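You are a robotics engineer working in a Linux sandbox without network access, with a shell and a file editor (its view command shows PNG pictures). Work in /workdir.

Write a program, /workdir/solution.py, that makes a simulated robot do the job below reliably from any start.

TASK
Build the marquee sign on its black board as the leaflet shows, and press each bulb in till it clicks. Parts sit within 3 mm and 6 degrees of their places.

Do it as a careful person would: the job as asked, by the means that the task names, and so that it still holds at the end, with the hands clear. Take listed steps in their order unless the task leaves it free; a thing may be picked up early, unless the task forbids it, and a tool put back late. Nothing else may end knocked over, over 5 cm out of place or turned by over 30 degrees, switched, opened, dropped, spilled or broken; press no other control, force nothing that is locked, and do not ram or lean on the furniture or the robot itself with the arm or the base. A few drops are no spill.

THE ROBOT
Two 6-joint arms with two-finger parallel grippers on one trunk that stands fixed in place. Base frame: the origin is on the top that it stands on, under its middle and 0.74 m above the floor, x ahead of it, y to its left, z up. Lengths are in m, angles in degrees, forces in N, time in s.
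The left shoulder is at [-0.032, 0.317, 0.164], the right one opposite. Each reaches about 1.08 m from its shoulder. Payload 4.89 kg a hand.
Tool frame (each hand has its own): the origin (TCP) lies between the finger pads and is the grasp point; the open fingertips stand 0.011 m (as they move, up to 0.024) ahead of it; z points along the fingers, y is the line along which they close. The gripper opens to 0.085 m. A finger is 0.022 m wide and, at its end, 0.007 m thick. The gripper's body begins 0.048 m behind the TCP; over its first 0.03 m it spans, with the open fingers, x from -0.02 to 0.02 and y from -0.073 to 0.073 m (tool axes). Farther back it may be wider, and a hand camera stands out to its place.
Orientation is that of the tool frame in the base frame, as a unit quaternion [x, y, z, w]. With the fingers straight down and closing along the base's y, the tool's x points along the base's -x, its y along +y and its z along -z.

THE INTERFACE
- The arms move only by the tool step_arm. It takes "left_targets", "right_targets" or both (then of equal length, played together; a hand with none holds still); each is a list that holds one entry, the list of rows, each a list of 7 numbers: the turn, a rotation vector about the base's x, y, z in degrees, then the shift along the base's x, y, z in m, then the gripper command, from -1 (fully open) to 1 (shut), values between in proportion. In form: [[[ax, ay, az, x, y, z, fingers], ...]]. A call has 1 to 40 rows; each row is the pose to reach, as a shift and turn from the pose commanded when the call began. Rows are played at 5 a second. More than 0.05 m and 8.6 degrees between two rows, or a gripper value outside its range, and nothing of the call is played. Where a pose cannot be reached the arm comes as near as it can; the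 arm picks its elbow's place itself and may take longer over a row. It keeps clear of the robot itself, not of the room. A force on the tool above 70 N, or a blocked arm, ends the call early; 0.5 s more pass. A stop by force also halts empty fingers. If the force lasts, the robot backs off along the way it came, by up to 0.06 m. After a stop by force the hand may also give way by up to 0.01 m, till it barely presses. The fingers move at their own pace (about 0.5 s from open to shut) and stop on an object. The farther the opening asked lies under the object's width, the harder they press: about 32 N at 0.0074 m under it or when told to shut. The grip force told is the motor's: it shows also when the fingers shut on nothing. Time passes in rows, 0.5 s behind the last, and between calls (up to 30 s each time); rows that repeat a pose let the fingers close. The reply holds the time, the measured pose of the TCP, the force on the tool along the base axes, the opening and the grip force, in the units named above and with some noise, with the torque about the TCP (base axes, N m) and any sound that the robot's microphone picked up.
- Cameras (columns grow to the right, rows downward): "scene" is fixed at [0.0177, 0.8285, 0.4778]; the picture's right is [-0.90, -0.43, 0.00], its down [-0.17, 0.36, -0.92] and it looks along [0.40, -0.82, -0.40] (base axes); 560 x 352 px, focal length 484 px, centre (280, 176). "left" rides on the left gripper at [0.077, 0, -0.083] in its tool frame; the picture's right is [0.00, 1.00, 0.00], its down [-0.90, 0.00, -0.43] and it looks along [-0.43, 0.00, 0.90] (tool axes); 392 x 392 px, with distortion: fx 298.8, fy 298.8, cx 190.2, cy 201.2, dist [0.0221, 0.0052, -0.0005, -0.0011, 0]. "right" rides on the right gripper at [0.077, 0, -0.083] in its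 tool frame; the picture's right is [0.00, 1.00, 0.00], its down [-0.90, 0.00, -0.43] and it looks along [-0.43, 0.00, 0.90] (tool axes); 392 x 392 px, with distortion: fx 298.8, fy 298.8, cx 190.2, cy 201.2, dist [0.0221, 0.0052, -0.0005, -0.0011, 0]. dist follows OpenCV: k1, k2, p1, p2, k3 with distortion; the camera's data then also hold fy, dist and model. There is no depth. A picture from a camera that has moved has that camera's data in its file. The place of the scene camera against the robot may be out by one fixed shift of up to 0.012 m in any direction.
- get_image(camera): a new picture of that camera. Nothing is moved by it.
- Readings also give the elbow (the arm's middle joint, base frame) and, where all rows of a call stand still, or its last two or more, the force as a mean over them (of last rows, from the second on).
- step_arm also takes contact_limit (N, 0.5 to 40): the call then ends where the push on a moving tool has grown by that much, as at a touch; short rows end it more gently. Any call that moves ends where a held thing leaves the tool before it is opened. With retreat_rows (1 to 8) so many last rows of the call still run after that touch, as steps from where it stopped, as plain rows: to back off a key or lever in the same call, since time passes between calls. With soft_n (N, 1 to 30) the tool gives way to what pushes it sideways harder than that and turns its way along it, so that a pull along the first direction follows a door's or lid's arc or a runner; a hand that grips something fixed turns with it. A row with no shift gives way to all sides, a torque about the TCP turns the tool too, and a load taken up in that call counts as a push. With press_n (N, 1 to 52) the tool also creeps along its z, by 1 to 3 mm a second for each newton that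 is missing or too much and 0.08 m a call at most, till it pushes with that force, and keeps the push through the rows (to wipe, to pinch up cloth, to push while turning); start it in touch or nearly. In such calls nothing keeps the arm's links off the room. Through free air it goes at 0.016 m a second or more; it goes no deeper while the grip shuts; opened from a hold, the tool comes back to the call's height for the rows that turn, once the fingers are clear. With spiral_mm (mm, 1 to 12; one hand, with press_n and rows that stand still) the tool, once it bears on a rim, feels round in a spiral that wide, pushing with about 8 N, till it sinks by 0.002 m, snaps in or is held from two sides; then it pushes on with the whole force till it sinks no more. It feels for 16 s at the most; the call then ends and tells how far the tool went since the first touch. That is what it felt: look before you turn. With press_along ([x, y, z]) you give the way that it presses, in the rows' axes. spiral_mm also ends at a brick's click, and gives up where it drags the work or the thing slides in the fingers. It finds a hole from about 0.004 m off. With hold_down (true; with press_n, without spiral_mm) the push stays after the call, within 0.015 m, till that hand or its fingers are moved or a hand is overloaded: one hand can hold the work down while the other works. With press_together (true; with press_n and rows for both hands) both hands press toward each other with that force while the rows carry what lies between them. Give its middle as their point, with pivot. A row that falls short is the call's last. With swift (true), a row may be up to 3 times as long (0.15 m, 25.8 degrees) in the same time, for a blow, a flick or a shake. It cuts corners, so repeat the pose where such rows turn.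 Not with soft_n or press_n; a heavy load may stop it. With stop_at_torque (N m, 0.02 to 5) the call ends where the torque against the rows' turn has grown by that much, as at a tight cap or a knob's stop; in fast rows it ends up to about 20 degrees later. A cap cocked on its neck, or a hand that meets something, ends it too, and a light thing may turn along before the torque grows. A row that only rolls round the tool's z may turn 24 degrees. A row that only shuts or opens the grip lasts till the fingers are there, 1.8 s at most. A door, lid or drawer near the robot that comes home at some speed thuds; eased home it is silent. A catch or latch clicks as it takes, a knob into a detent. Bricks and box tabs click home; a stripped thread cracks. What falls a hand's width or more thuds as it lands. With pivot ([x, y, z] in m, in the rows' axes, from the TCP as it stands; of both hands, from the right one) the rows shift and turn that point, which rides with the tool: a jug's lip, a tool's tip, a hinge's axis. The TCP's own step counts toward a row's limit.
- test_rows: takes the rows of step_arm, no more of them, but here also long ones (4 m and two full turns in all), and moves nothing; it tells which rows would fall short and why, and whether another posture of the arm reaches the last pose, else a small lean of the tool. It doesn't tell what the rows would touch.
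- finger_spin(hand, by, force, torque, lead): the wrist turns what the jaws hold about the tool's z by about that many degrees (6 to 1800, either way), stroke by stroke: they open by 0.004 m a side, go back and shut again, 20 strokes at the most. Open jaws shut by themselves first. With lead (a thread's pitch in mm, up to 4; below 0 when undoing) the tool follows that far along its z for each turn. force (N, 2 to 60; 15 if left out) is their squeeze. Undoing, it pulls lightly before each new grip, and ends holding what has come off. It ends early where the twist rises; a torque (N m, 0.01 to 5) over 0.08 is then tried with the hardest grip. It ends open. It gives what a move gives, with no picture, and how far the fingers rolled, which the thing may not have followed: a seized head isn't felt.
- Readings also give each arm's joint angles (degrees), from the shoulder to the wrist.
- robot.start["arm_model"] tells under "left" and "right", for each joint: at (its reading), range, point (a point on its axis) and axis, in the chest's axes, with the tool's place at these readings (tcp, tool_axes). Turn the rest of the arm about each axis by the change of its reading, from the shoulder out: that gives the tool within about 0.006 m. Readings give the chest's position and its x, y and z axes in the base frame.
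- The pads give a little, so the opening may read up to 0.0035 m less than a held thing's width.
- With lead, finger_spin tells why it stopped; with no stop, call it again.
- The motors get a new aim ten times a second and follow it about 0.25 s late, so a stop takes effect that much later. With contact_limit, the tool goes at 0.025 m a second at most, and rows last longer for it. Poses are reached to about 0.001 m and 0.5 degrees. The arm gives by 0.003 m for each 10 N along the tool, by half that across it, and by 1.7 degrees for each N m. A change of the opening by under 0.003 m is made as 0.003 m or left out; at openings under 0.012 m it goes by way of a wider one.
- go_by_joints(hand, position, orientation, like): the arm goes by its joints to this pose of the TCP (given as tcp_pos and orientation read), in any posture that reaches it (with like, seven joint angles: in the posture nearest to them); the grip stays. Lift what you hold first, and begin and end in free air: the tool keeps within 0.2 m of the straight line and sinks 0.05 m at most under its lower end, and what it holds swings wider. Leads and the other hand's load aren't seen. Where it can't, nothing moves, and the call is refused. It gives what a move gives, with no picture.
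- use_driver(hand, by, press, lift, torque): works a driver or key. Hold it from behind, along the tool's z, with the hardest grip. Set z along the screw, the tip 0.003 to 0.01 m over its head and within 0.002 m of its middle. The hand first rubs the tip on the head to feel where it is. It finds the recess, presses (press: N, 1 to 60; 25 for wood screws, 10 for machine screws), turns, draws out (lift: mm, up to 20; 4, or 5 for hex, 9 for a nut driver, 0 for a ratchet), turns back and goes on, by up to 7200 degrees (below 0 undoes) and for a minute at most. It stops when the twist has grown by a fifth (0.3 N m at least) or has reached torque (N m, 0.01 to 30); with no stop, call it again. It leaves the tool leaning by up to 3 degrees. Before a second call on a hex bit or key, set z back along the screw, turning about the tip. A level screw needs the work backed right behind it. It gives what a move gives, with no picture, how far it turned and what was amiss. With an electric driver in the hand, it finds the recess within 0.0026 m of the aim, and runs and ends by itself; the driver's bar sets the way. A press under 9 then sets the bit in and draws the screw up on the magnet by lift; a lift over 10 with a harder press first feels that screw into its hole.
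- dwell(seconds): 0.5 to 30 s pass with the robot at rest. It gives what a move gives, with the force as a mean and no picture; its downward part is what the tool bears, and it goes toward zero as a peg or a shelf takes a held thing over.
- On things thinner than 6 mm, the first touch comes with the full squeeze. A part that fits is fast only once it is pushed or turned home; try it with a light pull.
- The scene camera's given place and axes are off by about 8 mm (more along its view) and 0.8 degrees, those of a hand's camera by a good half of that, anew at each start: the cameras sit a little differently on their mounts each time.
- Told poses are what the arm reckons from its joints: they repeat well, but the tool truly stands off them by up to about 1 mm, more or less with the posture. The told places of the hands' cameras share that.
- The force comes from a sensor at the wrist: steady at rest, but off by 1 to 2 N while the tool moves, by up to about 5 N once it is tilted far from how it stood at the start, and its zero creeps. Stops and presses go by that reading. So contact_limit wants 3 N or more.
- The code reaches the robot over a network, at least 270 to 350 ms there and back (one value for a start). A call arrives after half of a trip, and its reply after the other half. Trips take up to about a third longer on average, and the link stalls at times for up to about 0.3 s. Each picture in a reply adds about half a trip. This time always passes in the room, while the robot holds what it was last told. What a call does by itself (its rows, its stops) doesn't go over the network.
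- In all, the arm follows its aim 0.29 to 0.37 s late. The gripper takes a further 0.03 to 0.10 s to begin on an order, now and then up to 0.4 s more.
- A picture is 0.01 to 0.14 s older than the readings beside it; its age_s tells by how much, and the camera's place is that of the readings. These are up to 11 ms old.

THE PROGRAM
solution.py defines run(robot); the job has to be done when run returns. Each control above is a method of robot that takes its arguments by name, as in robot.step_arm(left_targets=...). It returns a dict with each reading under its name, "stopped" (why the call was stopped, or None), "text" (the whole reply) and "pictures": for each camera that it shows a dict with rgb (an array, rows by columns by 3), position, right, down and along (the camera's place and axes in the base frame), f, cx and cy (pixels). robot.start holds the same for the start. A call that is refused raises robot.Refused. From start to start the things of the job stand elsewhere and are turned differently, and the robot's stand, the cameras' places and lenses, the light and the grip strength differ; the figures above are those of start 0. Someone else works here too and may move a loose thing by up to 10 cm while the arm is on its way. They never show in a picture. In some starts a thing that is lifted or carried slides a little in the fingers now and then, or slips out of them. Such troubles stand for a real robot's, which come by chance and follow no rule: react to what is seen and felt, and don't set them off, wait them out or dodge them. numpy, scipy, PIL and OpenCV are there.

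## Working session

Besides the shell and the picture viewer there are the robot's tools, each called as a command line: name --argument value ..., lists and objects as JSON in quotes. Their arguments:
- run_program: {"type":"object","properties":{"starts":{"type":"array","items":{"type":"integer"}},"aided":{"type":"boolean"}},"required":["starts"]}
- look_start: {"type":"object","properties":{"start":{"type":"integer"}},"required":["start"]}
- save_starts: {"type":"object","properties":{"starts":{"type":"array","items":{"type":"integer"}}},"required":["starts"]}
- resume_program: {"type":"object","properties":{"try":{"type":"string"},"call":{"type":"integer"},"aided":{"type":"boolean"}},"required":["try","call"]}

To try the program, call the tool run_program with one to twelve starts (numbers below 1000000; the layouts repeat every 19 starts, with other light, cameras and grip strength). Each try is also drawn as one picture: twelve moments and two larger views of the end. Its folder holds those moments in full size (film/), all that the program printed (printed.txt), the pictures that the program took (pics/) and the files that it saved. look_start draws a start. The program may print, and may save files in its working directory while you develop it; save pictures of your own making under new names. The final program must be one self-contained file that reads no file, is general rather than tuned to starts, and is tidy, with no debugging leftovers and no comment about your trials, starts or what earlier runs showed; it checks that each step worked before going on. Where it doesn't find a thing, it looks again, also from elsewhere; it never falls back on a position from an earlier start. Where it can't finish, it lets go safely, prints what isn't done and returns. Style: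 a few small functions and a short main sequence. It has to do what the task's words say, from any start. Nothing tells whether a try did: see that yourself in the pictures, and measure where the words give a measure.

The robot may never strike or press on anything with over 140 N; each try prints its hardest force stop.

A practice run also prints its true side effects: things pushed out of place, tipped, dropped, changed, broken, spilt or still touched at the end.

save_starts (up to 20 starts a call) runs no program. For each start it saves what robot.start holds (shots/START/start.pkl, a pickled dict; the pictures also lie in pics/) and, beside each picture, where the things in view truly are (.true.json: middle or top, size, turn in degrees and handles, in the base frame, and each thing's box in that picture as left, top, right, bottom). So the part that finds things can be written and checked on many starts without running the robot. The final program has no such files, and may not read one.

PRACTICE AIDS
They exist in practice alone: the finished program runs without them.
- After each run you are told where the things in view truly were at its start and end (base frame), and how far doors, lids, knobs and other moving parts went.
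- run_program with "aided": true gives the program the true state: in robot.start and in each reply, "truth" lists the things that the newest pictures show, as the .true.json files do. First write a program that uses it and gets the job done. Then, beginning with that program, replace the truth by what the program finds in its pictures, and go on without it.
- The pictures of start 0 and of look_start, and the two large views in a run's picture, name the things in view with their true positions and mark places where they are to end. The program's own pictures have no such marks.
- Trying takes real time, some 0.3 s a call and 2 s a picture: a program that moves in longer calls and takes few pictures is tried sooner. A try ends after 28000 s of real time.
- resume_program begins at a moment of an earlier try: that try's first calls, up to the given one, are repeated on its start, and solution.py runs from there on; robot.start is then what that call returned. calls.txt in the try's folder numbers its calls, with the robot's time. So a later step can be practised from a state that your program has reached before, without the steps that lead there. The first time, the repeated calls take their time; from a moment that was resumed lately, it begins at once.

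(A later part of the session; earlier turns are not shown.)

```bash
cd /workdir; cat parts/a_geom.py parts/c_arm.py
```

```text
"""Build the marquee sign: the three letters onto the board's posts, then a bulb into each post.

Lengths are in metres, poses are 4 x 4 matrices in the base frame.
"""
import contextlib
import copy
import itertools
from collections import namedtuple

import cv2
import numpy as np
from scipy.optimize import least_squares
from scipy.spatial.transform import Rotation


class Retry(Exception):
    """A step did not work; what it needs has to be looked at again."""


class NoWay(Retry):
    """An arm cannot get to a pose; another pose may do."""


class GiveUp(Exception):
    """The job cannot be finished."""


# ---------------------------------------------------------------- poses

def frame(x=0.0, y=0.0, z=0.0, yaw=0.0, pitch=0.0):
    """The pose at x, y, z, turned about z and then about its own y (degrees)."""
    pose = np.eye(4)
    pose[:3, :3] = Rotation.from_euler("ZY", [yaw, pitch], degrees=True).as_matrix()
    pose[:3, 3] = x, y, z
    return pose


def offset(step):
    """The pose made of a shift and a rotation vector (radians)."""
    pose = frame(*step[:3])
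    pose[:3, :3] = Rotation.from_rotvec(step[3:]).as_matrix()
    return pose


def put(pose, points):
    """Points of a pose's (or of several poses') own frame in the outer frame."""
    return points @ np.swapaxes(pose[..., :3, :3], -1, -2) + pose[..., None, :3, 3]


def put_balls(poses, balls):
    """The same for balls, which are rows of x, y, z and radius."""
    points = put(poses, balls[:, :3])
    return np.concatenate([points, np.broadcast_to(balls[:, 3:], points.shape[:-1] + (1,))], -1)


def raised(pose, height):
    return frame(z=height) @ pose


def flattened(pose, height):
    """The level pose at that height which is nearest to a pose."""
    return frame(*pose[:2, 3], height, bearing(pose[:2, 0]))


def bearing(vector):
    return np.degrees(np.arctan2(vector[1], vector[0]))


def between(start, goal):
    """The shift and the rotation vector (degrees) from one pose to another, in base axes."""
    turn = Rotation.from_matrix(goal[:3, :3] @ start[:3, :3].T)
    return goal[:3, 3] - start[:3, 3], turn.as_rotvec(degrees=True)


def close_to(one, other, metres, degrees):
    shift, turn = between(one, other)
    return norm(shift) < metres and norm(turn) < degrees


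def line(start, goal, metres=0.04, degrees=7.0):
    """Poses in small steps on the straight way to the goal."""
    shift, turn = between(start, goal)
    count = 1 + int(max(norm(shift) / metres, norm(turn) / degrees))
    poses = np.array([offset([0, 0, 0, *np.radians(turn) * (k + 1) / count]) @ start for k in range(count)])
    poses[:, :3, 3] = start[:3, 3] + np.outer(np.arange(1, count + 1) / count, shift)
    return poses


def norm(vectors):
    return np.linalg.norm(vectors, axis=-1)


def unit(vectors):
    return vectors / (norm(vectors)[..., None] + 1e-12)


inverse = np.linalg.inv
UP = np.array([0.0, 0.0, 1.0])
DOWN = frame(pitch=180)


# ---------------------------------------------------------------- the parts

# Weights of red, green and blue that bring a colour out, and the share of the brightness it then has.
COLOURS = {
    "orange": ((1.0, 0.0, -1.0), 0.75),
    "purple": ((0.0, -1.0, 1.0), 0.45),
    "green": ((-0.556, 1.0, -0.444), 0.35),
    "wood": ((1.0, 0.0, -1.0), 0.25),
    "brass": ((0.0, 0.69, -1.0), 0.2),
    "white": ((0.33, 0.33, 0.33), None),
    "black": ((-0.33, -0.33, -0.33), None),
    "any": ((0.0, 0.0, 0.0), None),
}


class Shape:
    """A flat patch of one colour, made of rounded boxes (x, y, half length, half width, radius)."""

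    def __init__(self, colour, solids, cuts=(), spacing=0.004):
        self.colour, self.solids, self.cuts = colour, solids, cuts
        self.half = np.max([(abs(x) + hx, abs(y) + hy) for x, y, hx, hy, _ in solids], axis=0)
        self.edges = self.trace(spacing)

    def distance(self, points):
        """How far points lie outside the patch; negative inside."""
        def box(x, y, half_x, half_y, radius):
            out = np.abs(points[..., :2] - (x, y)) - (half_x - radius, half_y - radius)
            return norm(np.maximum(out, 0)) + np.minimum(out.max(-1), 0) - radius
        return np.max([np.min([box(*b) for b in self.solids], axis=0), *(-box(*b) for b in self.cuts)], axis=0)

    def trace(self, spacing, pixel=0.00025):
        """The outline as short segments that have the patch on their left."""
        xs, ys = (np.arange(-half - 0.001, half + 0.001, pixel) for half in self.half)
        inside = self.distance(np.dstack(np.meshgrid(xs, ys))) < pixel / 2
        edges = []
        for loop in cv2.findContours(inside.astype(np.uint8), cv2.RETR_LIST, cv2.CHAIN_APPROX_NONE)[0]:
            loop = np.c_[xs[loop[::-1, 0, 0]], ys[loop[::-1, 0, 1]], np.zeros(len(loop))]
            picks = np.linspace(0, len(loop), max(16, int(len(loop) * pixel / spacing)), endpoint=False)
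            edges.append(loop[(picks.astype(int)[:, None] + (-3, 3)) % len(loop)])
        return np.concatenate(edges)


def disc(x, y, radius):
    return x, y, radius, radius, radius


BOARD = 0.017           # thickness of the board
PLATE = 0.018           # thickness of the letters and of the bulbs' rack
POST = 0.020            # height of the posts over the board
GLOBE = 0.0128          # radius of a bulb's globe
COLLAR = 0.018          # from the globe's middle to the collar's underside
STEM = 0.030            # from the globe's middle to the stem's tip
LYING = 82              # tilt of a bulb that lies on its side
LOW = 0.012             # and the height of its globe's middle

# The letters in the leaflet's order, with their places along the board, their holes and outlines.
PLACES = {"orange": -0.11, "purple": 0.0, "green": 0.11}
B_HOLES = [(-0.0335, 0.047), (-0.0335, -0.047), (0.0335, 0.027), (0.0335, -0.027)]
O_HOLES = [(-0.0335, 0.0), (0.0, 0.0485), (0.0, -0.0485), (0.0335, 0.0)]
HOLES = {"orange": B_HOLES, "purple": O_HOLES, "green": O_HOLES}
B_OUTLINE = ([(-0.01375, 0, 0.03375, 0.0625, 0)] + [(0, y, 0.0475, 0.0375, 0.033) for y in (-0.025, 0.025)],
             [(0, y, 0.0196, 0.0131, 0.0105) for y in (-0.025, 0.025)] + [disc(*h, 0.0087) for h in B_HOLES])
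O_OUTLINE = ([(0, 0, 0.0475, 0.0625, 0.044)],
             [(0, 0, 0.020, 0.0345, 0.019)] + [disc(*h, 0.0087) for h in O_HOLES])
POSTS = np.array([(PLACES[name] + x, y, POST) for name in PLACES for x, y in HOLES[name]])
RACK_HOLES = np.array([(x, y, 0.0) for x in (-0.087, -0.029, 0.029, 0.087) for y in (-0.058, 0.0, 0.058)])


class Part:
    """A flat part. Its frame lies in the middle of its top; it is searched for at the given height."""
    turns = range(0, 180, 3)      # at which it is searched for
    twists = (0,)                 # about its x, in radians, from which a doubtful fit is begun again

    def __init__(self, name, height, patches, details):
        self.name, self.height, self.patches, self.details = name, height, patches, details
        self.play = np.array([0.01, 0.01, 5e-4, 1e-3, 1e-3, 0.1])
        self.pose = None

    def edges(self, eye):
        return [(shape.edges, shape.colour) for shape in self.details]

    def covers(self, point):
        return self.patches[0].distance(put(inverse(self.pose), point[None]))[0] < 0

    def blocks(self):
        """The part as an obstacle: (pose of the top, half length, half width, radius) of each solid."""
        return [(self.pose @ frame(x, y), hx, hy, 0.0) for x, y, hx, hy, _ in self.patches[0].solids]


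class Letter(Part):
    turns = range(0, 360, 4)
    slip = np.outer((1, 5), (0.004, 0.004, 0.003, 0.08, 0.08, 0.08))      # its usual and utmost play in the fingers
    balls = np.array([(x, y, -PLATE / 2, 0.015) for x in np.linspace(-0.038, 0.038, 5)
                      for y in np.linspace(-0.053, 0.053, 6)])

    def __init__(self, colour):
        self.round = HOLES[colour] is O_HOLES
        shape = Shape(colour, *(O_OUTLINE if self.round else B_OUTLINE))
        super().__init__(colour + " letter", 0.03, [shape], [shape])
        self.play = np.array([0.01, 0.01, 0.01, 0.2, 0.2, 0.1])
        self.homes = np.array([frame(PLACES[colour], 0, PLATE, yaw) for yaw in (0, 180)[:1 + self.round]])


class Board(Part):
    """The black board, known by the white line round it and by those posts that have no bulb yet."""

    def __init__(self):
        border = Shape("white", [(0, 0, 0.171, 0.081, 0)], [(0, 0, 0.169, 0.079, 0)], spacing=0.008)
        super().__init__("board", BOARD, [Shape("black", [(0, 0, 0.175, 0.085, 0.005)])], [border])
        self.rim = Shape("white", [disc(0, 0, 0.007)], [disc(0, 0, 0.0042)]).edges
        self.rim[norm(self.rim) < 0.005] -= 0.0006 * UP       # the bore's mouth is bevelled
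        self.filled = set()       # the posts to which a bulb has been brought

    def edges(self, eye):
        return super().edges(eye) + [(self.rim + POSTS[post], "white")
                                     for post in range(len(POSTS)) if post not in self.filled]

    def seat(self, post):
        """The pose of a bulb that is home in a post."""
        return self.pose @ frame(*POSTS[post] + COLLAR * UP)


class Rack(Part):
    """The wooden plate in and round which the bulbs stand and lie."""

    def __init__(self):
        slab = Shape("wood", [(0, 0, 0.12, 0.09, 0.006)])
        super().__init__("rack", PLATE, [slab], [slab])

    def edges(self, eye):
        """Its outline: at the foot of the sides that face the eye, else at their top."""
        edges = self.details[0].edges
        facing = np.cross(eye - edges[:, 0], edges[:, 1] - edges[:, 0])[:, 2] > 0
        return [(edges - PLATE * UP * facing[:, None, None], "wood")]


class Leaflet(Part):
    """The leaflet on its stand, which faces the robot, known by the coloured letters in its two last pictures."""
    turns = range(-44, 45, 2)

    def __init__(self):
        pictures = {"orange": ((0.034, 0.036), (0.027, -0.097)), "purple": ((0.031, 0.0), (0.027, -0.1365)),
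                    "green": ((0.027, -0.035), (0.027, -0.176))}
        patches = [Shape(colour, [(x, y, 0.013, 0.017, 0.008) for x, y in at]) for colour, at in pictures.items()]
        super().__init__("leaflet", 0.041, patches, [])

    def blocks(self):
        """The sloping sheet, and the wall behind its stand."""
        sheet = self.pose @ frame(z=-self.height, pitch=-62) @ frame(x=0.15)
        return [(sheet, 0.155, 0.213, 0.008), (frame(self.pose[0, 3] + 0.19, pitch=-90), 9.0, 9.0, 0.0)]


class Bulb:
    """A bulb. Its frame lies in the globe's middle, with z away from the stem."""
    name = "bulb"
    twists = (0, -0.17, 0.17, -0.34, 0.34)
    slip = np.array([(3e-4, 5e-4, 0.0015, 0.1, 0.01, 1e-4), (0.0013, 0.001, 0.01, 1.0, 0.1, 1e-4)])
    balls = np.array([(0, 0, 0, GLOBE), (0, 0, -0.016, 0.0098), (0, 0, -0.023, 0.004), (0, 0, -0.027, 0.004)])
    outline = Shape("any", [disc(0, 0, GLOBE), (-0.014, 0, 0.004, 0.0094, 0), (-0.022, 0, 0.008, 0.0037, 0.0036)],
                    spacing=0.0005).edges[:, 0]       # of a lying one from above, with the stem toward -x

    def __init__(self, pose):
        self.upright = pose[2, 2] > 0.8       # then its stem is mostly hidden
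        self.pose = pose if self.upright else frame(*pose[:3, 3], bearing(pose[:2, 2]), LYING)
        # A lying bulb's own x points down: it shifts along y and z and turns about x.
        self.play = np.array([0.004, 0.004, 3e-4, 0.01, 0.01, 1e-4] if self.upright
                             else [2e-4, 0.006, 0.006, 0.3, 0.01, 1e-4])

    def edges(self, eye):
        """The outlines of globe, collar and stem that show from the eye's place."""
        sight = unit(eye)
        side = unit(np.cross(UP, sight + (1e-6, 0, 0)))
        front = np.cross(side, UP)

        def arc(centre, radius, second, first_angle, last_angle, count):
            angles = np.radians(np.linspace(first_angle, last_angle, count)[:, None, None] + [[-0.5], [0.5]]
                                * np.sign([last_angle - first_angle]))
            return centre + radius * (np.cos(angles) * side + np.sin(angles) * second)

        def flanks(radius, top, bottom):
            heights = np.linspace(top, bottom, 5)[:, None, None] + [[-1e-4], [1e-4]]
            right = heights * UP + radius * side
            return np.concatenate([right, (right - 2 * radius * side)[:, ::-1]])

        def unhidden(edges):
            point, way = edges[:, 0], unit(eye - edges[:, 0])
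            ahead = np.maximum(-(point * way).sum(1, keepdims=True), 0)
            return edges[norm(point + ahead * way) > GLOBE - 3e-4]

        shrink = GLOBE / norm(eye)
        limb = arc(sight * GLOBE * shrink, GLOBE * np.sqrt(1 - shrink ** 2), np.cross(sight, side), 0, 351, 40)
        collar = np.concatenate([arc(-COLLAR * UP, 0.0094, front * np.sign(eye[2] + COLLAR), 155, 25, 12),
                                 arc(-0.0106 * UP, 0.0073, front, 35, 145, 8), flanks(0.0094, -0.0143, -0.0175)])
        in_hand = norm(eye) < 0.125       # then the letters, which are tinted much like brass, lie behind it
        edges = [(limb[limb[:, 0, 2] > -0.009], "any"), (unhidden(collar), "any" if in_hand else "brass")]
        if abs(sight[2]) < 0.5 and not self.upright:
            edges.append((flanks(0.0037, -0.0225, -0.0265), "any"))
        return edges

    def overlaps(self, other):
        return norm(self.pose[:2, 3] - other.pose[:2, 3]) < 0.019

    def blocks(self):
        return [(frame(*ball[:3]), 0.0, 0.0, ball[3]) for ball in put_balls(self.pose, self.balls)]


# ---------------------------------------------------------------- the arms

UPPER_ARM, FOREARM, SIDESTEP, WRIST, HAND = 0.425, 0.392, 0.134, 0.1, 0.242
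CAMERA = frame(0.077, 0, -0.083, pitch=-25.5)       # in the tool frame, looking along its z
WIDE = 0.085
DRAWN_IN = (-8, 100, 90, 0)                         # lift, bend, wrist slope and lean of an arm that waits
WAITING_PANS = (-25, -70, 0, 15, -115, -166)        # it waits at the first at which it is out of the way
NOTHING = np.zeros((0, 4))


def fingertip(gap):
    """How far the fingertips stand ahead of the TCP."""
    return 0.024 - 0.057 + np.sqrt(0.057 ** 2 - (gap / 2 - 0.006) ** 2)


def finger_rings(gap):
    """Points round both fingers in the tool frame, ring by ring from the tips back to the knuckles."""
    rings = ((0, 0.011, 0.007), (0.006, 0.011, 0.007), (0.008, 0.011, 0.013), (0.016, 0.011, 0.013),
             (0.024, 0.011, 0.013), (0.032, 0.012, 0.015), (0.042, 0.014, 0.03), (0.06, 0.02, 0.069 - gap / 2))
    return np.array([[[(x, side * (gap / 2 + y), fingertip(gap) - back)
                       for x in np.linspace(-half, half, 5) for y in (0, thickness)]
                      for back, half, thickness in rings] for side in (-1, 1)])


def hand_balls(gap):
    """Balls (x, y, z, radius) in the tool frame that cover fingers, gripper body and camera."""
    fingers = finger_rings(gap).reshape(-1, 3)
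    body = [(0, y, -0.068, 0.026) for y in np.linspace(-0.052, 0.052, 5)] + [
        (0, 0, -0.115, 0.046), (-0.038, 0, -0.1, 0.03), (0.05, 0, -0.113, 0.018), (0.081, 0, -0.099, 0.032)]
    return np.vstack([np.c_[fingers, np.zeros(len(fingers))], body])


def room_between(balls, others):
    """The least gap between two sets of balls."""
    balls, others = balls[..., :, None, :], others[..., None, :, :]
    return (norm(balls[..., :3] - others[..., :3]) - balls[..., 3] - others[..., 3]).min((-1, -2))


def room_over(balls, blocks):
    """The least gap between balls and blocks that reach down from their tops."""
    room = np.full(balls.shape[:-2], 1.0)
    for pose, half_x, half_y, radius in blocks:
        local = (balls[..., :3] - pose[:3, 3]) @ pose[:3, :3]
        local[..., :2] = np.abs(local[..., :2]) - (half_x, half_y)
        room = np.minimum(room, (norm(np.maximum(local, 0)) - radius - balls[..., 3]).min(-1))
    return room


class Arm:
    """One arm: its readings, its kinematics with the elbow up, and its moves."""

    def __init__(self, robot, side):
        self.robot, self.side = robot, side
        self.mirror = np.array([1, 1 if side == "right" else -1, 1])
        self.base = np.add(robot.start["arm_model"][side]["point"][0], robot.start["chest position"])
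        self.mount, self.cast = np.eye(4), None       # what its camera's place and colours are off by
        self.doubt = np.array([0.01, 0.01, 0.01, 0.02, 0.02, 0.05])     # the play of what it sees till that is known
        self.opening = WIDE                           # the gap that is asked of the fingers
        self.thing, self.held = None, None            # what it holds, and that thing's pose in the tool frame
        self.clicked = False
        self.rests = list(self.posture(np.radians([(pan, *DRAWN_IN, 0) for pan in WAITING_PANS]))[0])
        self.read(robot.start)

    @property
    def load(self):
        return put_balls(self.held, self.thing.balls) if self.thing else NOTHING

    def above(self, pose):
        return self.pose[2, 3] - pose[2, 3]

    def read(self, reply):
        self.pose = frame(*reply[self.side + "_tcp_pos"])
        self.pose[:3, :3] = Rotation.from_quat(reply[self.side + "_orientation"]).as_matrix()
        self.gap, self.force = reply[self.side + "_finger_gap"], norm(reply[self.side + "_contact_force"])
        self.clicked |= any(sound in str(reply.get("heard")) for sound in ("snap", "click"))
        self.joints = self.solve(self.pose[None], limits=False)[0]

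    def solve(self, poses, limits=True):
        """Pan, lift, bend, wrist slope, lean and roll for tool poses; NaN where out of range."""
        x, z = poses[:, :3, 0] * self.mirror, poses[:, :3, 2] * self.mirror
        wrist = (poses[:, :3, 3] - self.base) * self.mirror - HAND * z
        with np.errstate(invalid="ignore"):
            pan = np.arctan2(wrist[:, 1], wrist[:, 0]) - np.arcsin(SIDESTEP / norm(wrist[:, :2]))
            pan = np.where(pan < -np.pi, pan + 2 * np.pi, pan)
            ahead = np.c_[np.cos(pan), np.sin(pan), 0 * pan]
            aside = np.cross(UP, ahead)
            link = unit(np.cross(z, aside))
            out, up = ((wrist - WRIST * link) * ahead).sum(1), wrist[:, 2] - WRIST * link[:, 2]
            bend = np.arccos((out ** 2 + up ** 2 - UPPER_ARM ** 2 - FOREARM ** 2) / (2 * UPPER_ARM * FOREARM))
        lift = np.arctan2(out, up) - np.arctan2(FOREARM * np.sin(bend), UPPER_ARM + FOREARM * np.cos(bend))
        joints = np.c_[pan, lift, bend, np.arctan2((link * ahead).sum(1), link[:, 2]), np.arcsin((z * aside).sum(1)),
                       np.arctan2((z * np.cross(x, link)).sum(1), -(link * x).sum(1))]
        if limits:
            inside = (np.degrees(joints) > (-167, -90, 20, -20, -62, -169)) & (
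                np.degrees(joints) < (167, 105, 160, 170, 62, 169))
            joints[~inside.all(1)] = np.nan
        return joints

    def posture(self, joints):
        """For joint values, the tool poses and balls that cover the arm's foot, its middle and its wrist."""
        pan, lift, bend, slope, lean, roll = joints.T[:, :, None]
        ahead = np.c_[np.cos(pan), np.sin(pan), 0 * pan]
        aside = np.cross(UP, ahead)
        elbow = UPPER_ARM * (np.sin(lift) * ahead + np.cos(lift) * UP)
        end = elbow + FOREARM * (np.sin(lift + bend) * ahead + np.cos(lift + bend) * UP)
        link = np.sin(slope) * ahead + np.cos(slope) * UP
        wrist = end + SIDESTEP * aside + WRIST * link
        z = np.cos(lean) * np.cross(aside, link) + np.sin(lean) * aside
        x = -np.cos(roll) * link - np.sin(roll) * np.cross(z, link)
        poses = np.tile(np.eye(4), (len(joints), 1, 1))
        poses[:, :3] = np.stack([x * self.mirror, np.cross(z * self.mirror, x * self.mirror), z * self.mirror,
                                 (wrist + HAND * z) * self.mirror + self.base], -1)

        def tubes(*links):
            return np.concatenate([np.dstack([np.linspace(a, b, count, axis=1) * self.mirror + self.base,
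                                              np.full((len(joints), count), radius)])
                                   for a, b, radius, count in links], axis=1)

        foot = tubes((0 * ahead - 0.13 * UP, 0 * ahead + 0.02 * UP, 0.064, 5), (0.04 * aside, 0.158 * aside, 0.062, 4),
                     (0.138 * aside, elbow + 0.138 * aside, 0.053, 12))
        middle = tubes((elbow + 0.147 * aside, elbow + 0.02 * aside, 0.06, 4), (elbow, end, 0.046, 11))
        hand = tubes((end - 0.013 * aside, end + SIDESTEP * aside, 0.043, 5), (wrist - 0.11 * link, wrist, 0.043, 4),
                     (wrist - 0.02 * z, wrist + 0.1 * z, 0.043, 4))
        return poses, foot, middle, hand

    def swing(self, start, goal, draw_in):
        """Tool poses in small steps from one to another, with all joints turning evenly or the arm drawn in first."""
        ends = self.solve(np.array([start, goal]), limits=False)
        if not np.isfinite(ends).all():
            return np.array([start, goal])
        stops = [ends[0], *((end[0], *np.radians(DRAWN_IN), end[5]) for end in ends if draw_in), ends[1]]
        fine = self.posture(np.vstack([np.linspace(*leg, 400) for leg in zip(stops, stops[1:])]))[0]
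        changes = np.diff(fine[:, :3], axis=0)
        steps = np.maximum(norm(changes[..., 3]) / 0.038, np.degrees(norm(norm(changes[..., :3])) / 2 ** 0.5) / 6.5)
        return np.array([start, *fine[1:][np.diff(np.cumsum(steps) // 1, prepend=0) > 0], goal])

    def balls(self, poses):
        """For tool poses, balls that cover the whole arm with its gripper, and the load, which needs less room."""
        _, *links = self.posture(self.solve(poses, limits=False))
        rough = np.vstack([hand_balls(WIDE)[-9:], [(0, y, -0.005, 0.035) for y in (-0.03, 0.03)],
                           self.load - (0, 0, 0, 0.02)])
        return np.concatenate([*links, put_balls(poses, rough)], axis=1)

    def room(self, poses, gap, blocks, load=NOTHING):
        """For tool poses, the gap that is left to the blocks and to the arm itself; -1 where out of reach."""
        joints = self.solve(poses)
        room, fine = np.full(len(poses), -1.0), ~np.isnan(joints[:, 0])
        _, foot, middle, wrist = self.posture(joints[fine])
        hand = put_balls(poses[fine], np.vstack([hand_balls(gap), load]))
        rough = np.concatenate([hand[:, :160:7], hand[:, 160:]], axis=1)
        room[fine] = np.min([room_over(np.concatenate([hand, wrist, middle], 1), blocks),
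                             room_between(wrist, foot) - 0.041,
                             room_between(rough, np.concatenate([foot, middle], 1)) - 0.025], axis=0)
        return room

    def follow(self, poses, opening=None, **options):
        """Go through tool poses, but no further once something stops the hand. Tells whether it did."""
        self.opening = self.opening if opening is None else opening
        fingers = float(np.clip(1 - 2 * self.opening / WIDE, -1, 1))
        for first in range(0, len(poses), 24):
            if not close_to(self.pose, poses[first], 0.05, 8.6):
                raise NoWay("the arm fell short of its way")
            steps = [between(self.pose, pose) for pose in poses[first:first + 24]]
            rows = [[*map(float, turn), *map(float, shift), fingers] for shift, turn in steps]
            reply = self.robot.step_arm(**{self.side + "_targets": [rows + rows[-1:]]}, **options)
            self.read(reply)
            if reply["stopped"]:
                return True
        return False

    def go(self, goal):
        return self.follow(line(self.pose, goal))

    def touch(self, via, goal, force):
        """Go slowly to the goal by way of another pose. Tells whether something stopped the hand."""
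        way = [*line(self.pose, via, 0.004, 2.0), *line(via, goal, 0.0025)]
        return self.follow(way, contact_limit=force)

    def press(self, force, over=None, **options):
        """Press downward, where the hand is or over another pose."""
        aim = self.pose if over is None else raised(over, self.above(over))
        self.follow([aim] * 8, press_n=force, press_along=[0, 0, -1], **options)

    def set_fingers(self, opening):
        self.follow([self.pose] * 3, opening)

    def check_hold(self):
        if self.thing and self.gap < 0.003:
            raise Retry(f"the {self.thing.name} has slipped out of the fingers")
```

```bash
cd /workdir/tmp; cat state.py; cat t14.py; cat ed.py; ls ../; ls -d ../*/029* ../029* 2>/dev/null | head -20
```

```text
from rl import *
from job import *
def state(run,call,survey=True):
    st,log=load(run)
    class R: pass
    r=R(); r.start=st; b=Bench(r)
    for n,kw,rep in log[:call]:
        if 'left_tcp_pos' in rep:
            for a in b.arms: a.read(rep)
    if survey:
        S=pickle.load(open(glob.glob(f'/workdir/runs/{run}*')[0]+'/survey.pkl','rb'))
        for p,q in zip((b.board,b.rack,b.leaflet,*b.letters),S['parts']): p.pose=q
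        b.bulbs=[Bulb(p) for p in S['bulbs']]
    return b
from state import *
b=state('026_start142',104); a=b.arms[1]; L=b.letters[1]
F=[f for f in pickle.load(open('/workdir/runs/026_start142/fits.pkl','rb')) if f[1]=='take' and 'purple' in f[2]][0]
L.pose=F[4]; held=inverse(a.pose)@L.pose; b.letters[0].pose=b.board.pose@b.letters[0].homes[0]; b.mounted=[b.letters[0]]
st,log=load('026_start142')
for call in (106,117):
    for n,kw,rep in log[:call]:
        if 'left_tcp_pos' in rep:
            for x in b.arms: x.read(rep)
    a.thing,a.held=L,held
    tools=raised(L.pose[None],0.003)@inverse(held)
    print('ease',ease(b,a,L,tools,a.gap,0.01))
    goal=raised(tools[0],0.05); o=b.arms[0]
    print(b.ways(a,goal) is not None)
    for di,detour in enumerate((a.pose,a.rests[0])):
        for ri,rest in enumerate((o.pose,*o.rests)):
            legs=((a,detour,goal,rest,None,0.05),(o,o.pose,rest,detour),(a,a.pose,detour,o.pose))
            print(di,ri,[b.route(*l) is not None for l in legs])
print()
for rest in o.rests:
    O=o.balls(rest[None])[0]
    A=a.balls(np.array([goal,raised(goal,-0.05),raised(goal,-0.05)@frame(z=-0.04)]))
    print(room_between(A,O).round(3),room_between(A[:,:-30],O).round(3))
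def sub(p,*pairs):
    p='/workdir/parts/'+p; s=open(p).read()
    for a,b in pairs:
        assert s.count(a)==1,(p,a,s.count(a))
        s=s.replace(a,b)
    open(p,'w').write(s)
build.sh
lib.py
parts
pics
runs
shots
solution.py
start0
tmp
../runs/029_start161
../runs/029_start162
../runs/029_start163
../runs/029_start164
../runs/029_start165
../runs/029_start167
../runs/029_start168
../runs/029_start169
../runs/029_start170
../runs/029_start171
../runs/029_start172
../runs/029_start173
```

```bash
cd /workdir; cat parts/b_vision.py; cat parts/z_dev.py
```

```text
# ---------------------------------------------------------------- seeing

class View:
    """One picture of a hand's camera, with the fingers masked out."""

    def __init__(self, picture, arm):
        self.arm, self.told = arm, np.eye(4)
        self.told[:3] = np.array([picture[key] for key in ("right", "down", "along", "position")]).T
        self.focal = np.array([picture["f"], picture.get("fy", picture["f"])])
        self.centre = np.array([picture["cx"], picture["cy"]])
        self.distortion = np.array(picture.get("dist", np.zeros(5)))
        rgb = cv2.GaussianBlur(picture["rgb"].astype(np.float32), (0, 0), 0.6)
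        if arm.cast is None:
            arm.cast = colour_cast(rgb)
        self.rgb = rgb / arm.cast
        self.light = np.percentile(self.rgb.mean(2), 80)
        self.clear = np.ones(rgb.shape[:2], np.float32)
        for finger in self.project(put(arm.pose, finger_rings(arm.gap))).round().astype(np.int32):
            for rings in zip(finger, finger[1:]):
                cv2.fillConvexPoly(self.clear, cv2.convexHull(np.concatenate(rings)), 0)
        self.clear = cv2.erode(self.clear, np.ones((7, 7)), borderType=cv2.BORDER_CONSTANT, borderValue=0)

    @property
    def pose(self):
        return self.told @ self.arm.mount

    def project(self, points, pose=None):
        """The pixels of points; far outside the picture for those behind or beside the camera."""
        pose = self.pose if pose is None else pose
        local = (points - pose[:3, 3]) @ pose[:3, :3]
        x, y = np.moveaxis(np.clip(local[..., :2] / np.maximum(local[..., 2:], 1e-6), -2, 2), -1, 0)
        k1, k2, p1, p2, k3 = self.distortion
        r2 = x * x + y * y
        gain = 1 + r2 * (k1 + r2 * (k2 + r2 * k3))
        return self.centre + self.focal * np.stack([x * gain + 2 * p1 * x * y + p2 * (r2 + 2 * x * x),
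                                                    y * gain + p1 * (r2 + 2 * y * y) + 2 * p2 * x * y], -1)

    def on_level(self, pixel, height):
        """The point at that height which shows at the pixel."""
        matrix = np.array([[self.focal[0], 0, self.centre[0]], [0, self.focal[1], self.centre[1]], [0, 0, 1]])
        ray = self.pose[:3, :3] @ [*cv2.undistortPoints(np.array([[pixel]]), matrix, self.distortion)[0, 0], 1]
        return self.pose[:3, 3] + ray * (height - self.pose[2, 3]) / ray[2]

    def without(self, balls):
        """This view with what lies in or behind the balls masked out."""
        view = copy.copy(self)
        view.clear = self.clear.copy()
        depths = (balls[:, :3] - self.pose[:3, 3]) @ self.pose[:3, 2]
        for (u, v), radius, depth in zip(self.project(balls[:, :3]), balls[:, 3], depths):
            if depth > 2 * radius:
                cv2.circle(view.clear, (int(u), int(v)), int(3 + 1.15 * self.focal[0] * radius / depth), 0, -1)
        return view

    def shows(self, points):
        return sample(self.clear, self.project(points)) > 0.99

    def tint(self, colour):
        """For each pixel, from -1 to 1, whether it has that colour."""
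        brightness = self.rgb.mean(2)
        if colour == "black":
            return np.clip((0.52 - brightness / self.light) / 0.12, -1, 1)
        weights, share = COLOURS[colour]
        return np.clip((self.rgb @ np.float32(weights) / (brightness + 0.05 * self.light) - share) / 0.1, -1, 1)


def sample(image, pixels):
    flat = pixels.reshape(-1, pixels.shape[-2], 2).astype(np.float32)
    return cv2.remap(image, flat, None, cv2.INTER_LINEAR).reshape(pixels.shape[:-1] + image.shape[2:])


def colour_cast(rgb):
    """The camera's tint of what is grey."""
    pixels = rgb[rgb.mean(2) > np.median(rgb)]
    shares = pixels / pixels.mean(1, keepdims=True)
    greyness = np.ptp(shares, axis=1)
    return np.median(shares[greyness < max(0.25, np.percentile(greyness, 30))], axis=0)


def match_edges(view, thing, pose, reach):
    """Search across each edge of a thing for the edge in the picture, up to reach pixels away.

    Gives the edges' middles (in the thing's frame), their normals and the pixels found, and how plain each is.
    """
    outlines = thing.edges((inverse(pose) @ view.pose)[:3, 3])
    edges = np.concatenate([edges for edges, _ in outlines])
    weights = np.concatenate([np.tile(COLOURS[colour][0], (len(edges), 1)) for edges, colour in outlines])
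    ends = view.project(put(pose, edges))
    middles, normals = ends.mean(1), unit(ends[:, 1] - ends[:, 0])[:, ::-1] * (-1, 1)
    steps = np.arange(-reach - 1, reach + 1.1, 0.5)
    profiles = sample(view.rgb, middles[:, None] + steps[:, None] * normals[:, None])
    drops, steps = profiles[:, :-2] - profiles[:, 2:], steps[1:-1]
    slopes = np.where(weights.any(1)[:, None], np.einsum("nsc,nc->ns", drops, weights), norm(drops) / 1.7)
    peaks = (slopes[:, 1:-1] >= slopes[:, :-2]) & (slopes[:, 1:-1] > slopes[:, 2:])
    best = 1 + np.argmax(peaks * slopes[:, 1:-1] * np.exp(-0.5 * (steps[1:-1] / reach) ** 2), axis=1)
    before, top, after = (slopes[np.arange(len(best)), best + k] for k in (-1, 0, 1))
    found = steps[best] + 0.25 * np.clip((after - before) / np.maximum(2 * top - before - after, 1e-6), -1, 1)
    contrast = peaks.any(1) * top / (profiles.mean((1, 2)) + 0.25 * view.light)
    shown = sample(view.clear, middles) > 0.99
    plain = np.clip((contrast - 0.015) / 0.03, 0, 1)
    return edges.mean(1)[shown], normals[shown], (middles + found[:, None] * normals)[shown], plain[shown]


Match = namedtuple("Match", "pose share count")


def fit(thing, start, views, play=None, reaches=(8, 5, 3, 2, 2)):
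    """Move a thing from a rough pose until its edges lie on those in the views.

    The play is how far off the rough pose may be along and about the thing's own axes.
    Gives the pose and, for the last view, the share of the edges in it that fit and their number.
    """
    play, state = thing.play if play is None else play, np.zeros(6)
    for reach in reaches:
        matches = [match_edges(view, thing, start @ offset(state * play), reach) for view in views]
        plain = np.concatenate([match[3] for match in matches])

        def misses(trial):
            pose = start @ offset(trial * play)
            return np.concatenate([((view.project(put(pose, points)) - pixels) * normals).sum(1)
                                   for view, (points, normals, pixels, _) in zip(views, matches)])

        slopes = np.array([misses(state + 0.01 * axis) - misses(state) for axis in np.eye(6)]).T / 0.01
        for _ in range(4):
            miss = misses(state)
            weighted = slopes.T * plain / (1 + (miss / (0.25 * reach)) ** 2) / (0.4 * reach) ** 2
            state = state - np.linalg.solve(weighted @ slopes + np.eye(6), weighted @ miss + state)
    count = len(matches[-1][3])
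    fitting = (plain * (np.abs(misses(state)) < 0.9))[len(plain) - count:]
    return Match(start @ offset(state * play), fitting.sum() / max(count, 1), count)


def refit(thing, start, views, usual, utmost, reaches):
    """The same for a thing that is seldom off by more than its usual play. A wider fit has to be clearly better."""
    near = fit(thing, start, views, usual, (6, 4, 3, 2))
    far = max((fit(thing, start @ offset([0, 0, 0, twist, 0, 0]), views, utmost, reaches)
               for twist in thing.twists), key=lambda match: match.share * match.count)
    return far if far.share * far.count > (near.share + 0.08) * near.count else near


def locate(part, views, pixel=0.003, band=0.015):
    """Where a part's patches best match the views as seen from above: the score and the pose."""
    xs, ys = np.arange(-0.1, 0.85, pixel), np.arange(-0.75, 0.75, pixel)
    table = np.dstack([*np.meshgrid(xs, ys), np.full((len(ys), len(xs)), part.height)])
    pixels = [view.project(table) for view in views]
    seen = [sample(view.clear, at) for view, at in zip(views, pixels)]
    maps = [sum(sample(view.tint(shape.colour), at) * clear for view, at, clear in zip(views, pixels, seen))
            / np.maximum(sum(seen), 1) for shape in part.patches]
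    size = int((max(norm(shape.half) for shape in part.patches) + band) / pixel)
    square = np.dstack(np.meshgrid(*[np.arange(-size, size + 1) * pixel] * 2))
    distances = [shape.distance(square) for shape in part.patches]
    inner = [(-band < d) & (d < 0) for d in distances]
    outer = [(0 < d) & (d < band) for d in distances]
    stencils = [np.float32(i / i.sum() - o / o.sum()) / (2 * len(maps)) for i, o in zip(inner, outer)]
    peaks = []
    for yaw in part.turns:
        turn = cv2.getRotationMatrix2D((size, size), -yaw, 1)
        score = sum(cv2.filter2D(np.float32(tint), -1, cv2.warpAffine(stencil, turn, stencil.shape),
                                 borderType=cv2.BORDER_CONSTANT) for tint, stencil in zip(maps, stencils))
        _, top, _, (column, row) = cv2.minMaxLoc(score)
        peaks.append((top, frame(xs[column], ys[row], part.height, yaw)))
    return max(peaks, key=lambda peak: peak[0])


def recognise(part, views):
    """A part's pose from views that may show it anywhere, or None. Of two like turns, the last known counts."""
    score, rough = locate(part, views)
    if score < 0.28 or not part.details:
        return rough if score >= 0.28 else None
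    view = max(views, key=lambda view: view.shows(put(rough, part.patches[0].edges[:, 0])).sum())
    play = np.maximum(part.play, view.arm.doubt)
    matches = [fit(part, rough @ frame(yaw=yaw), [view], play, (24, 16, 12, 8, 5, 3, 2)[first:])
               for yaw in (0, 180) for first in (0, 1, 3)]
    last = np.zeros(3) if part.pose is None else part.pose[:3, 0]
    best = max(matches, key=lambda match: match.share + 0.04 * match.pose[:3, 0] @ last)
    return best.pose if best.share * best.count > 0.55 * sum(len(edges) for edges, _ in part.edges(UP)) else None


def standing_bulbs(view, rack):
    """The bulbs that stand in the rack's holes."""
    wood, bulbs = view.tint("wood"), []
    for x, y, _ in RACK_HOLES:
        bulb = Bulb(rack @ frame(x, y, COLLAR))
        spots = put(bulb.pose, 0.008 * np.array([(1, 0, 0), (-1, 0, 0), (0, 1, 0), (0, -1, 0), (0, 0, 0)]))
        if view.shows(spots).all() and sample(wood, view.project(spots)).mean() < -0.2:
            pose, share, _ = fit(bulb, bulb.pose, [view], reaches=(4, 2, 2))
            if share > 0.5:
                bulbs.append(Bulb(pose))
    return bulbs


def collar_spots(view):
    """The pixels at the middles of brass patches."""
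    red, green, _ = np.moveaxis(view.rgb, -1, 0)
    brass = (view.tint("brass") > 0) & (green > 0.6 * red) & (green < 0.97 * red) & (view.clear > 0)
    _, _, stats, middles = cv2.connectedComponentsWithStats(brass.astype(np.uint8))
    return middles[1:][stats[1:, cv2.CC_STAT_AREA] >= 8]


def loose_bulb(view, pixel, level):
    """The bulb on that level that best fits a collar at the pixel: its share of fitting edges and the bulb."""
    def weight(match):
        return match.share * min(match.count / 50, 1)

    collar, foot = view.on_level(pixel, level + LOW - 0.002), view.on_level(pixel, level + 0.016)
    bulbs = [Bulb(frame(*collar, yaw, LYING) @ frame(z=0.015)) for yaw in range(0, 360, 30)]
    bulbs.append(Bulb(frame(*foot[:2] + 0.006 * unit((foot - view.pose[:3, 3])[:2]), level + STEM)))
    match = max((fit(bulb, bulb.pose, [view], reaches=(7, 4, 2)) for bulb in bulbs), key=weight)
    for _ in range(2 if match.share > 0.35 else 0):
        bulb = Bulb(match.pose)
        match = max((fit(bulb, bulb.pose @ offset([0, 0, 0, twist, 0, 0]), [view], reaches=(3, 2, 2))
                     for twist in bulb.twists[:1 if bulb.upright else None]), key=weight)
    return weight(match), Bulb(match.pose)




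# ---- development wrapper
import pickle, time, traceback, sys
np.set_printoptions(precision=4,suppress=True,linewidth=160)
_L=[]; _R=[None]
def _say(*a):
    _L.append(f'[{len(_R[0].log)}] '+' '.join(str(x) for x in a))
def _p(p): return f'{p[:3,3]} {Rotation.from_matrix(p[:3,:3]).as_euler("ZYX",degrees=True).round(1)}'
class _Rec:
    def __init__(s, robot):
        s._r=robot; s.start=robot.start; s.Refused=robot.Refused; s.log=[]; s.fits=[]
    def __getattr__(s, name):
        def f(**kw):
            if len(s.log)>900: raise RuntimeError('dev cap')
            rep=getattr(s._r,name)(**kw); s.log.append((name,kw,rep))
            st=str(rep.get('stopped') or '')
            if rep.get('heard') or (st and 'as much as was asked' not in st): _say('   stop:',st[:110],'| heard',rep.get('heard'))
            if 'short by' in rep.get('text',''): _say('   SHORT',[l for l in rep['text'].split('\n') if 'short by' in l][0][-110:])
            return rep
        return f
def _wrap(name,desc):
    g=globals(); f=g[name]
    def w(*a,**k):
        _say(name,desc(*a,**k)); return f(*a,**k)
    g[name]=w
_wrap('take',lambda b,p,v:f'{p.thing.name} {p.arm.side} ease {p.ease:.4f} w {p.width:.4f} sp {p.spare} at {_p(p.thing.pose)} known {len(b.bulbs)}')
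_wrap('set_bulb',lambda b,p:p); _wrap('lay_down',lambda b,a:a.side); _wrap('recover',lambda b:''); _wrap('let_go',lambda a:f'{_p(a.pose@a.held)} gap {a.gap}')
_wrap('push_on_globe',lambda b,p:p); _wrap('roll_out',lambda b,u:_p(u.pose))
_press=Arm.press
def _pr(s,force,over=None,**o):
    z=s.pose[2,3]; _press(s,force,over,**o); g=sys._getframe(1).f_locals.get('goal')
    _say(f'   press {force} {o or ""} from {(z-g[2,3])*1000:.1f} to {s.above(g)*1000:.1f} lateral {((s.pose-g)[:2,3]*1000).round(1)} gap {s.gap} clicked {s.clicked}')
Arm.press=_pr
_survey=survey
def survey(b):
    _survey(b); _say('survey bulbs',len(b.bulbs),'upright',sum(u.upright for u in b.bulbs))
    pickle.dump(dict(parts=[p.pose for p in (b.board,b.rack,b.leaflet,*b.letters)],bulbs=[u.pose for u in b.bulbs]),open('survey.pkl','wb'))
_fit=fit
def fit(thing,start,views,play=None,reaches=(8,5,3,2,2)):
    m=_fit(thing,start,views,play,reaches); who=traceback.extract_stack(limit=2)[0].name
    return _note(who,thing,start,m)
_refit=refit
def refit(thing,start,*a):
    return _note(traceback.extract_stack(limit=2)[0].name,thing,start,_refit(thing,start,*a))
def _note(who,thing,start,m):
    if who in ('take','look_past','track','check_sign','seated'):
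        s,t=between(start,m.pose); _say(f'   {who} {thing.name} share {m.share:.2f} n {m.count} moved {(s*1000).round(1)} {t.round(1)}')
        _R[0].fits.append((len(_R[0].log),who,thing.name,start,m.pose,m.share,m.count))
    return m
_find=Bench.find
def _f(s,part,views=()):
    _find(s,part,views); _say('find',part.name,_p(part.pose))
Bench.find=_f
_cal=calibrate
def calibrate(b,a):
    _cal(b,a); _say('cal',a.side,_p(a.mount),'board',_p(b.board.pose)); _R[0].fits.append((len(_R[0].log),'cal',a.side,a.mount))
_DROPS={}
_N=[0,0]
_BUMPS=()
_travel=Bench.travel
def _tr(s,arm,goal,opening=None,below=0.05):
    if arm.thing and sys._getframe(1).f_code.co_name=='bring':
        _N[0]+=1; f=_DROPS.get(_N[0])
        if f is not None:
            ways=s.ways(arm,goal,opening,below); s.active=arm
            arm.follow(ways[0]); s.other(arm).follow(ways[1]); arm.follow(ways[2][:int(f*len(ways[2]))])
            _say('DROP',arm.thing.name,_p(arm.pose@arm.held)); arm.set_fingers(0.05); arm.set_fingers(0.0)
            raise Retry('test drop')
    _travel(s,arm,goal,opening,below); _N[1]+=1
    if _N[1] in _BUMPS:
        _say('FAKE BUMP',sys._getframe(1).f_code.co_name); s.bumped=True; raise Retry('test bump')
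Bench.travel=_tr
_print=print
def print(*a):
    _say(*a); _print(f'[{len(_R[0].log)}]',*a)
_run=run
def run(robot):
    r=_R[0]=_Rec(robot); t=time.process_time()
    try: _run(r)
    except Exception: _L.append(traceback.format_exc()); _print(traceback.format_exc()[-500:])
    finally:
        pickle.dump((r.start,r.log),open('log.pkl','wb')); pickle.dump(r.fits,open('fits.pkl','wb')); open('trace.txt','w').write('\n'.join(_L)+'\n')
        _print('cpu',round(time.process_time()-t),'calls',len(r.log),'pics',sum(l[0]=='get_image' for l in r.log))
```

```bash
cd /workdir/runs; grep -n "" 029_start167/trace.txt | sed -n '/set_bulb 9/,$p' | cut -c1-220 | head -70; echo ...; grep -n "lay_down" -B6 -A8 028_start148/trace.txt | cut -c1-200 | tail -50
```

```text
173:[273] set_bulb 9
174:[275]    track rack share 1.00 n 65 moved [ 0.2 -0.1 -0. ] [-0.   0.  -0.1]
175:[275] take bulb right ease 0.0055 w 0.0430 sp 0.012 at [ 0.3823 -0.2292  0.0121] [ 3.3 82.   0. ] known 3
176:[277]    take bulb share 0.79 n 70 moved [-0.1 -0.  -0.1] [ 0.1 -0.1 -0.6]
177:[280] lay_down right
178:[282] let_go [ 0.3973 -0.3149  0.0291] [-32.5  82.4  -1.7] gap 0.0421
179:[286]    track rack share 0.99 n 138 moved [-0.1  0.7 -0.5] [0. 0. 0.]
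180:[286] take bulb right ease 0.0047 w 0.0256 sp 0.012 at [ 0.3989 -0.3149  0.0301] [-28.8  82.    0. ] known 3
181:[288]    take bulb share 0.86 n 73 moved [ 0.2 -0.5 -0.1] [ 0.  -0.2 -0.9]
182:[293]    look_past bulb share 0.77 n 56 moved [ 0.1 -0.3 -1.3] [-1.3 -0.2  0. ]
183:[293]    look_past board share 0.79 n 174 moved [-0.8 -0.1 -0.1] [-0.1  0.1 -0. ]
184:[295]    look_past bulb share 0.69 n 57 moved [ 0.1 -0.3  0.2] [ 0.8  0.  -0. ]
185:[295]    look_past board share 0.77 n 117 moved [0.4 0.1 0.2] [-0.   0.1 -0. ]
186:[297]    press 12  from 9.3 to 4.6 lateral [-0.7 -0.4] gap 0.0253 clicked False
187:[298]    stop:  | heard snap
188:[298]    press 19  from 4.6 to 0.2 lateral [-0.3 -0.1] gap 0.0253 clicked True
189:[298] let_go [0.3768 0.0563 0.0553] [ 2.3 -0.5 -0.1] gap 0.0253
190:[300] set_bulb 10
191:[302]    track rack share 0.94 n 54 moved [-0.7 -1.9 -0. ] [-0.   0.   0.2]
192:[302] take bulb right ease 0.0045 w 0.0260 sp 0.012 at [ 0.4819 -0.2139  0.0122] [-128.5   82.     0. ] known 2
193:[304]    take bulb share 0.88 n 71 moved [-0.  -0.1 -0.1] [-0.2  0.1 -0.3]
194:[307] Trouble: there is no room to put the bulb.
195:[307] recover 
196:[308] lay_down right
197:[308] Trouble: there is no room to put the bulb.
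198:[308] recover 
199:[309] lay_down right
200:[309] Trouble: there is no room to put the bulb.
201:[309] recover 
202:[310] lay_down right
203:[310] Trouble: there is no room to put the bulb.
204:[310] recover 
205:[311] lay_down right
206:[311] Trouble: there is no room to put the bulb.
207:[311] recover 
208:[312] lay_down right
209:[312] Trouble: there is no room to put the bulb.
210:[312] recover 
211:[313] lay_down right
212:[313] Trouble: there is no room to put the bulb.
213:[313] recover 
214:[314] lay_down right
215:[314] Trouble: there is no room to put the bulb.
216:[314] Not done, as one step failed again and again: 0 letters and 2 bulbs are left.
217:[315] lay_down right
218:[320] let_go [ 0.4803 -0.2141  0.0114] [176.9  76.1 -53.5] gap 0.0248
...
148-[250]    look_past bulb share 0.84 n 55 moved [-0.3 -0.  -0.1] [-1.3  1.8  0.2]
149-[250]    look_past board share 0.84 n 144 moved [-0.2  0.1  0.3] [ 0. -0. -0.]
--
152-[253]    press 19  from 3.8 to -1.2 lateral [ 0.6 -0. ] gap 0.0252 clicked True
153-[253] let_go [ 0.3597 -0.0001  0.0543] [32.3 -1.1  0.2] gap 0.0252
154-[255] set_bulb 9
155-[257]    track rack share 0.96 n 96 moved [-0.3 -0.7 -0.3] [-0.  -0.   0.1]
156-[257] take bulb right ease 0.0056 w 0.0430 sp 0.012 at [ 0.3815 -0.2297  0.0121] [ 3.1 82.  -0. ] known 3
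157-[259]    take bulb share 0.86 n 70 moved [-0.1 -0.1 -0.1] [-0.1 -0.   0.7]
158:[262] lay_down right
159-[264] let_go [ 0.3962 -0.3159  0.03  ] [-32.4  81.6  -1.5] gap 0.0428
160-[268]    track rack share 1.00 n 138 moved [ 0.1  1.1 -0.3] [ 0.   0.  -0.1]
161-[268] take bulb right ease 0.0047 w 0.0256 sp 0.012 at [ 0.3965 -0.3157  0.0301] [-31.3  82.   -0. ] known 3
162-[270]    take bulb share 0.82 n 73 moved [ 0.1 -0.4 -0.2] [-0.1 -0.2 -0.4]
163-[275]    look_past bulb share 0.91 n 55 moved [ 0.2 -1.8 -1.6] [-1.1 -1.2 -0.1]
164-[275]    look_past board share 0.76 n 128 moved [ 0.2  0.1 -0.1] [ 0.1 -0.   0. ]
165-[277]    look_past bulb share 0.89 n 55 moved [-0.1  0.  -0. ] [-0.  -0.1  0. ]
166-[277]    look_past board share 0.68 n 118 moved [ 0.3  0.3 -0.2] [0. 0. 0.]
--
171-[282] set_bulb 10
172-[284]    track rack share 1.00 n 65 moved [-1.1  0.1 -0. ] [-0.   0.  -0.1]
173-[284] take bulb right ease 0.0042 w 0.0260 sp 0.012 at [ 0.4815 -0.2136  0.0121] [-128.6   82.    -0. ] known 2
174-[287]    take bulb share 0.97 n 71 moved [-0.  -0.7 -0.1] [-0.1  0.1 -0.2]
175-[290] Trouble: there is no room to put the bulb.
176-[290] recover 
177:[291] lay_down right
178-[293] let_go [ 0.3934 -0.3735  0.0314] [-118.5   81.9    2.6] gap 0.0248
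179-[297]    track board share 0.97 n 271 moved [ 0.2 -0.6  0.3] [ 0. -0. -0.]
180-[299]    track rack share 1.00 n 206 moved [ 1.1 -0.6 -0.2] [-0.  -0.   0.1]
181-[299] set_bulb 10
182-[301]    track rack share 1.00 n 130 moved [-0.3 -0.3 -0.4] [-0. -0. -0.]
183-[301] take bulb right ease 0.0046 w 0.0256 sp 0.012 at [ 0.395  -0.3749  0.0299] [-119.1   82.     0. ] known 2
184-[303]    take bulb share 0.90 n 73 moved [-0.  -0.2 -0.2] [-0.2  0.1  0.1]
185-[309]    look_past bulb share 1.00 n 55 moved [ 0.1 -0.8 -2.4] [-2.1  2.5 -0.3]
--
191-[314]    press 19  from 4.6 to -1.3 lateral [1.  0.4] gap 0.0252 clicked True
192-[314] let_go [ 0.4067 -0.0359  0.0541] [47.4 -0.7 -0.1] gap 0.0252
193-[316] set_bulb 11
194-[318]    track rack share 0.89 n 64 moved [-1.4  1.1 -0. ] [-0.  -0.  -0.1]
195-[318] take bulb right ease 0.0055 w 0.0430 sp 0.012 at [ 0.4857 -0.2637  0.012 ] [-101.4   82.     0. ] known 1
196-[320]    take bulb share 0.80 n 71 moved [ 0.  -0.2  0. ] [-0.1  0.  -0.1]
197:[323] lay_down right
198-[325] let_go [ 0.3949 -0.3144  0.0296] [-91.   82.2  -0.2] gap 0.0425
199-[329]    track rack share 1.00 n 146 moved [ 2.  -0.3 -0.4] [0.  0.  0.1]
200-[329] take bulb right ease 0.0046 w 0.0256 sp 0.012 at [ 0.3946 -0.3155  0.0299] [-91.2  82.    0. ] known 1
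201-[331]    take bulb share 0.95 n 73 moved [-0.3 -0.7 -0.2] [-0.3 -0.  -0.2]
202-[337]    look_past bulb share 0.98 n 57 moved [ 0.3 -0.4 -2.2] [ 0.   0.3 -0. ]
203-[337]    look_past board share 0.72 n 93 moved [ 0.1 -0.6  0.3] [ 0.  -0.1  0.2]
204-[339]    look_past bulb share 0.98 n 55 moved [ 0.1 -0.2  0.2] [-0.1  0.2 -0. ]
205-[339]    look_past board share 0.65 n 80 moved [ 0.2 -0.7  0.1] [ 0.  -0.   0.2]
```

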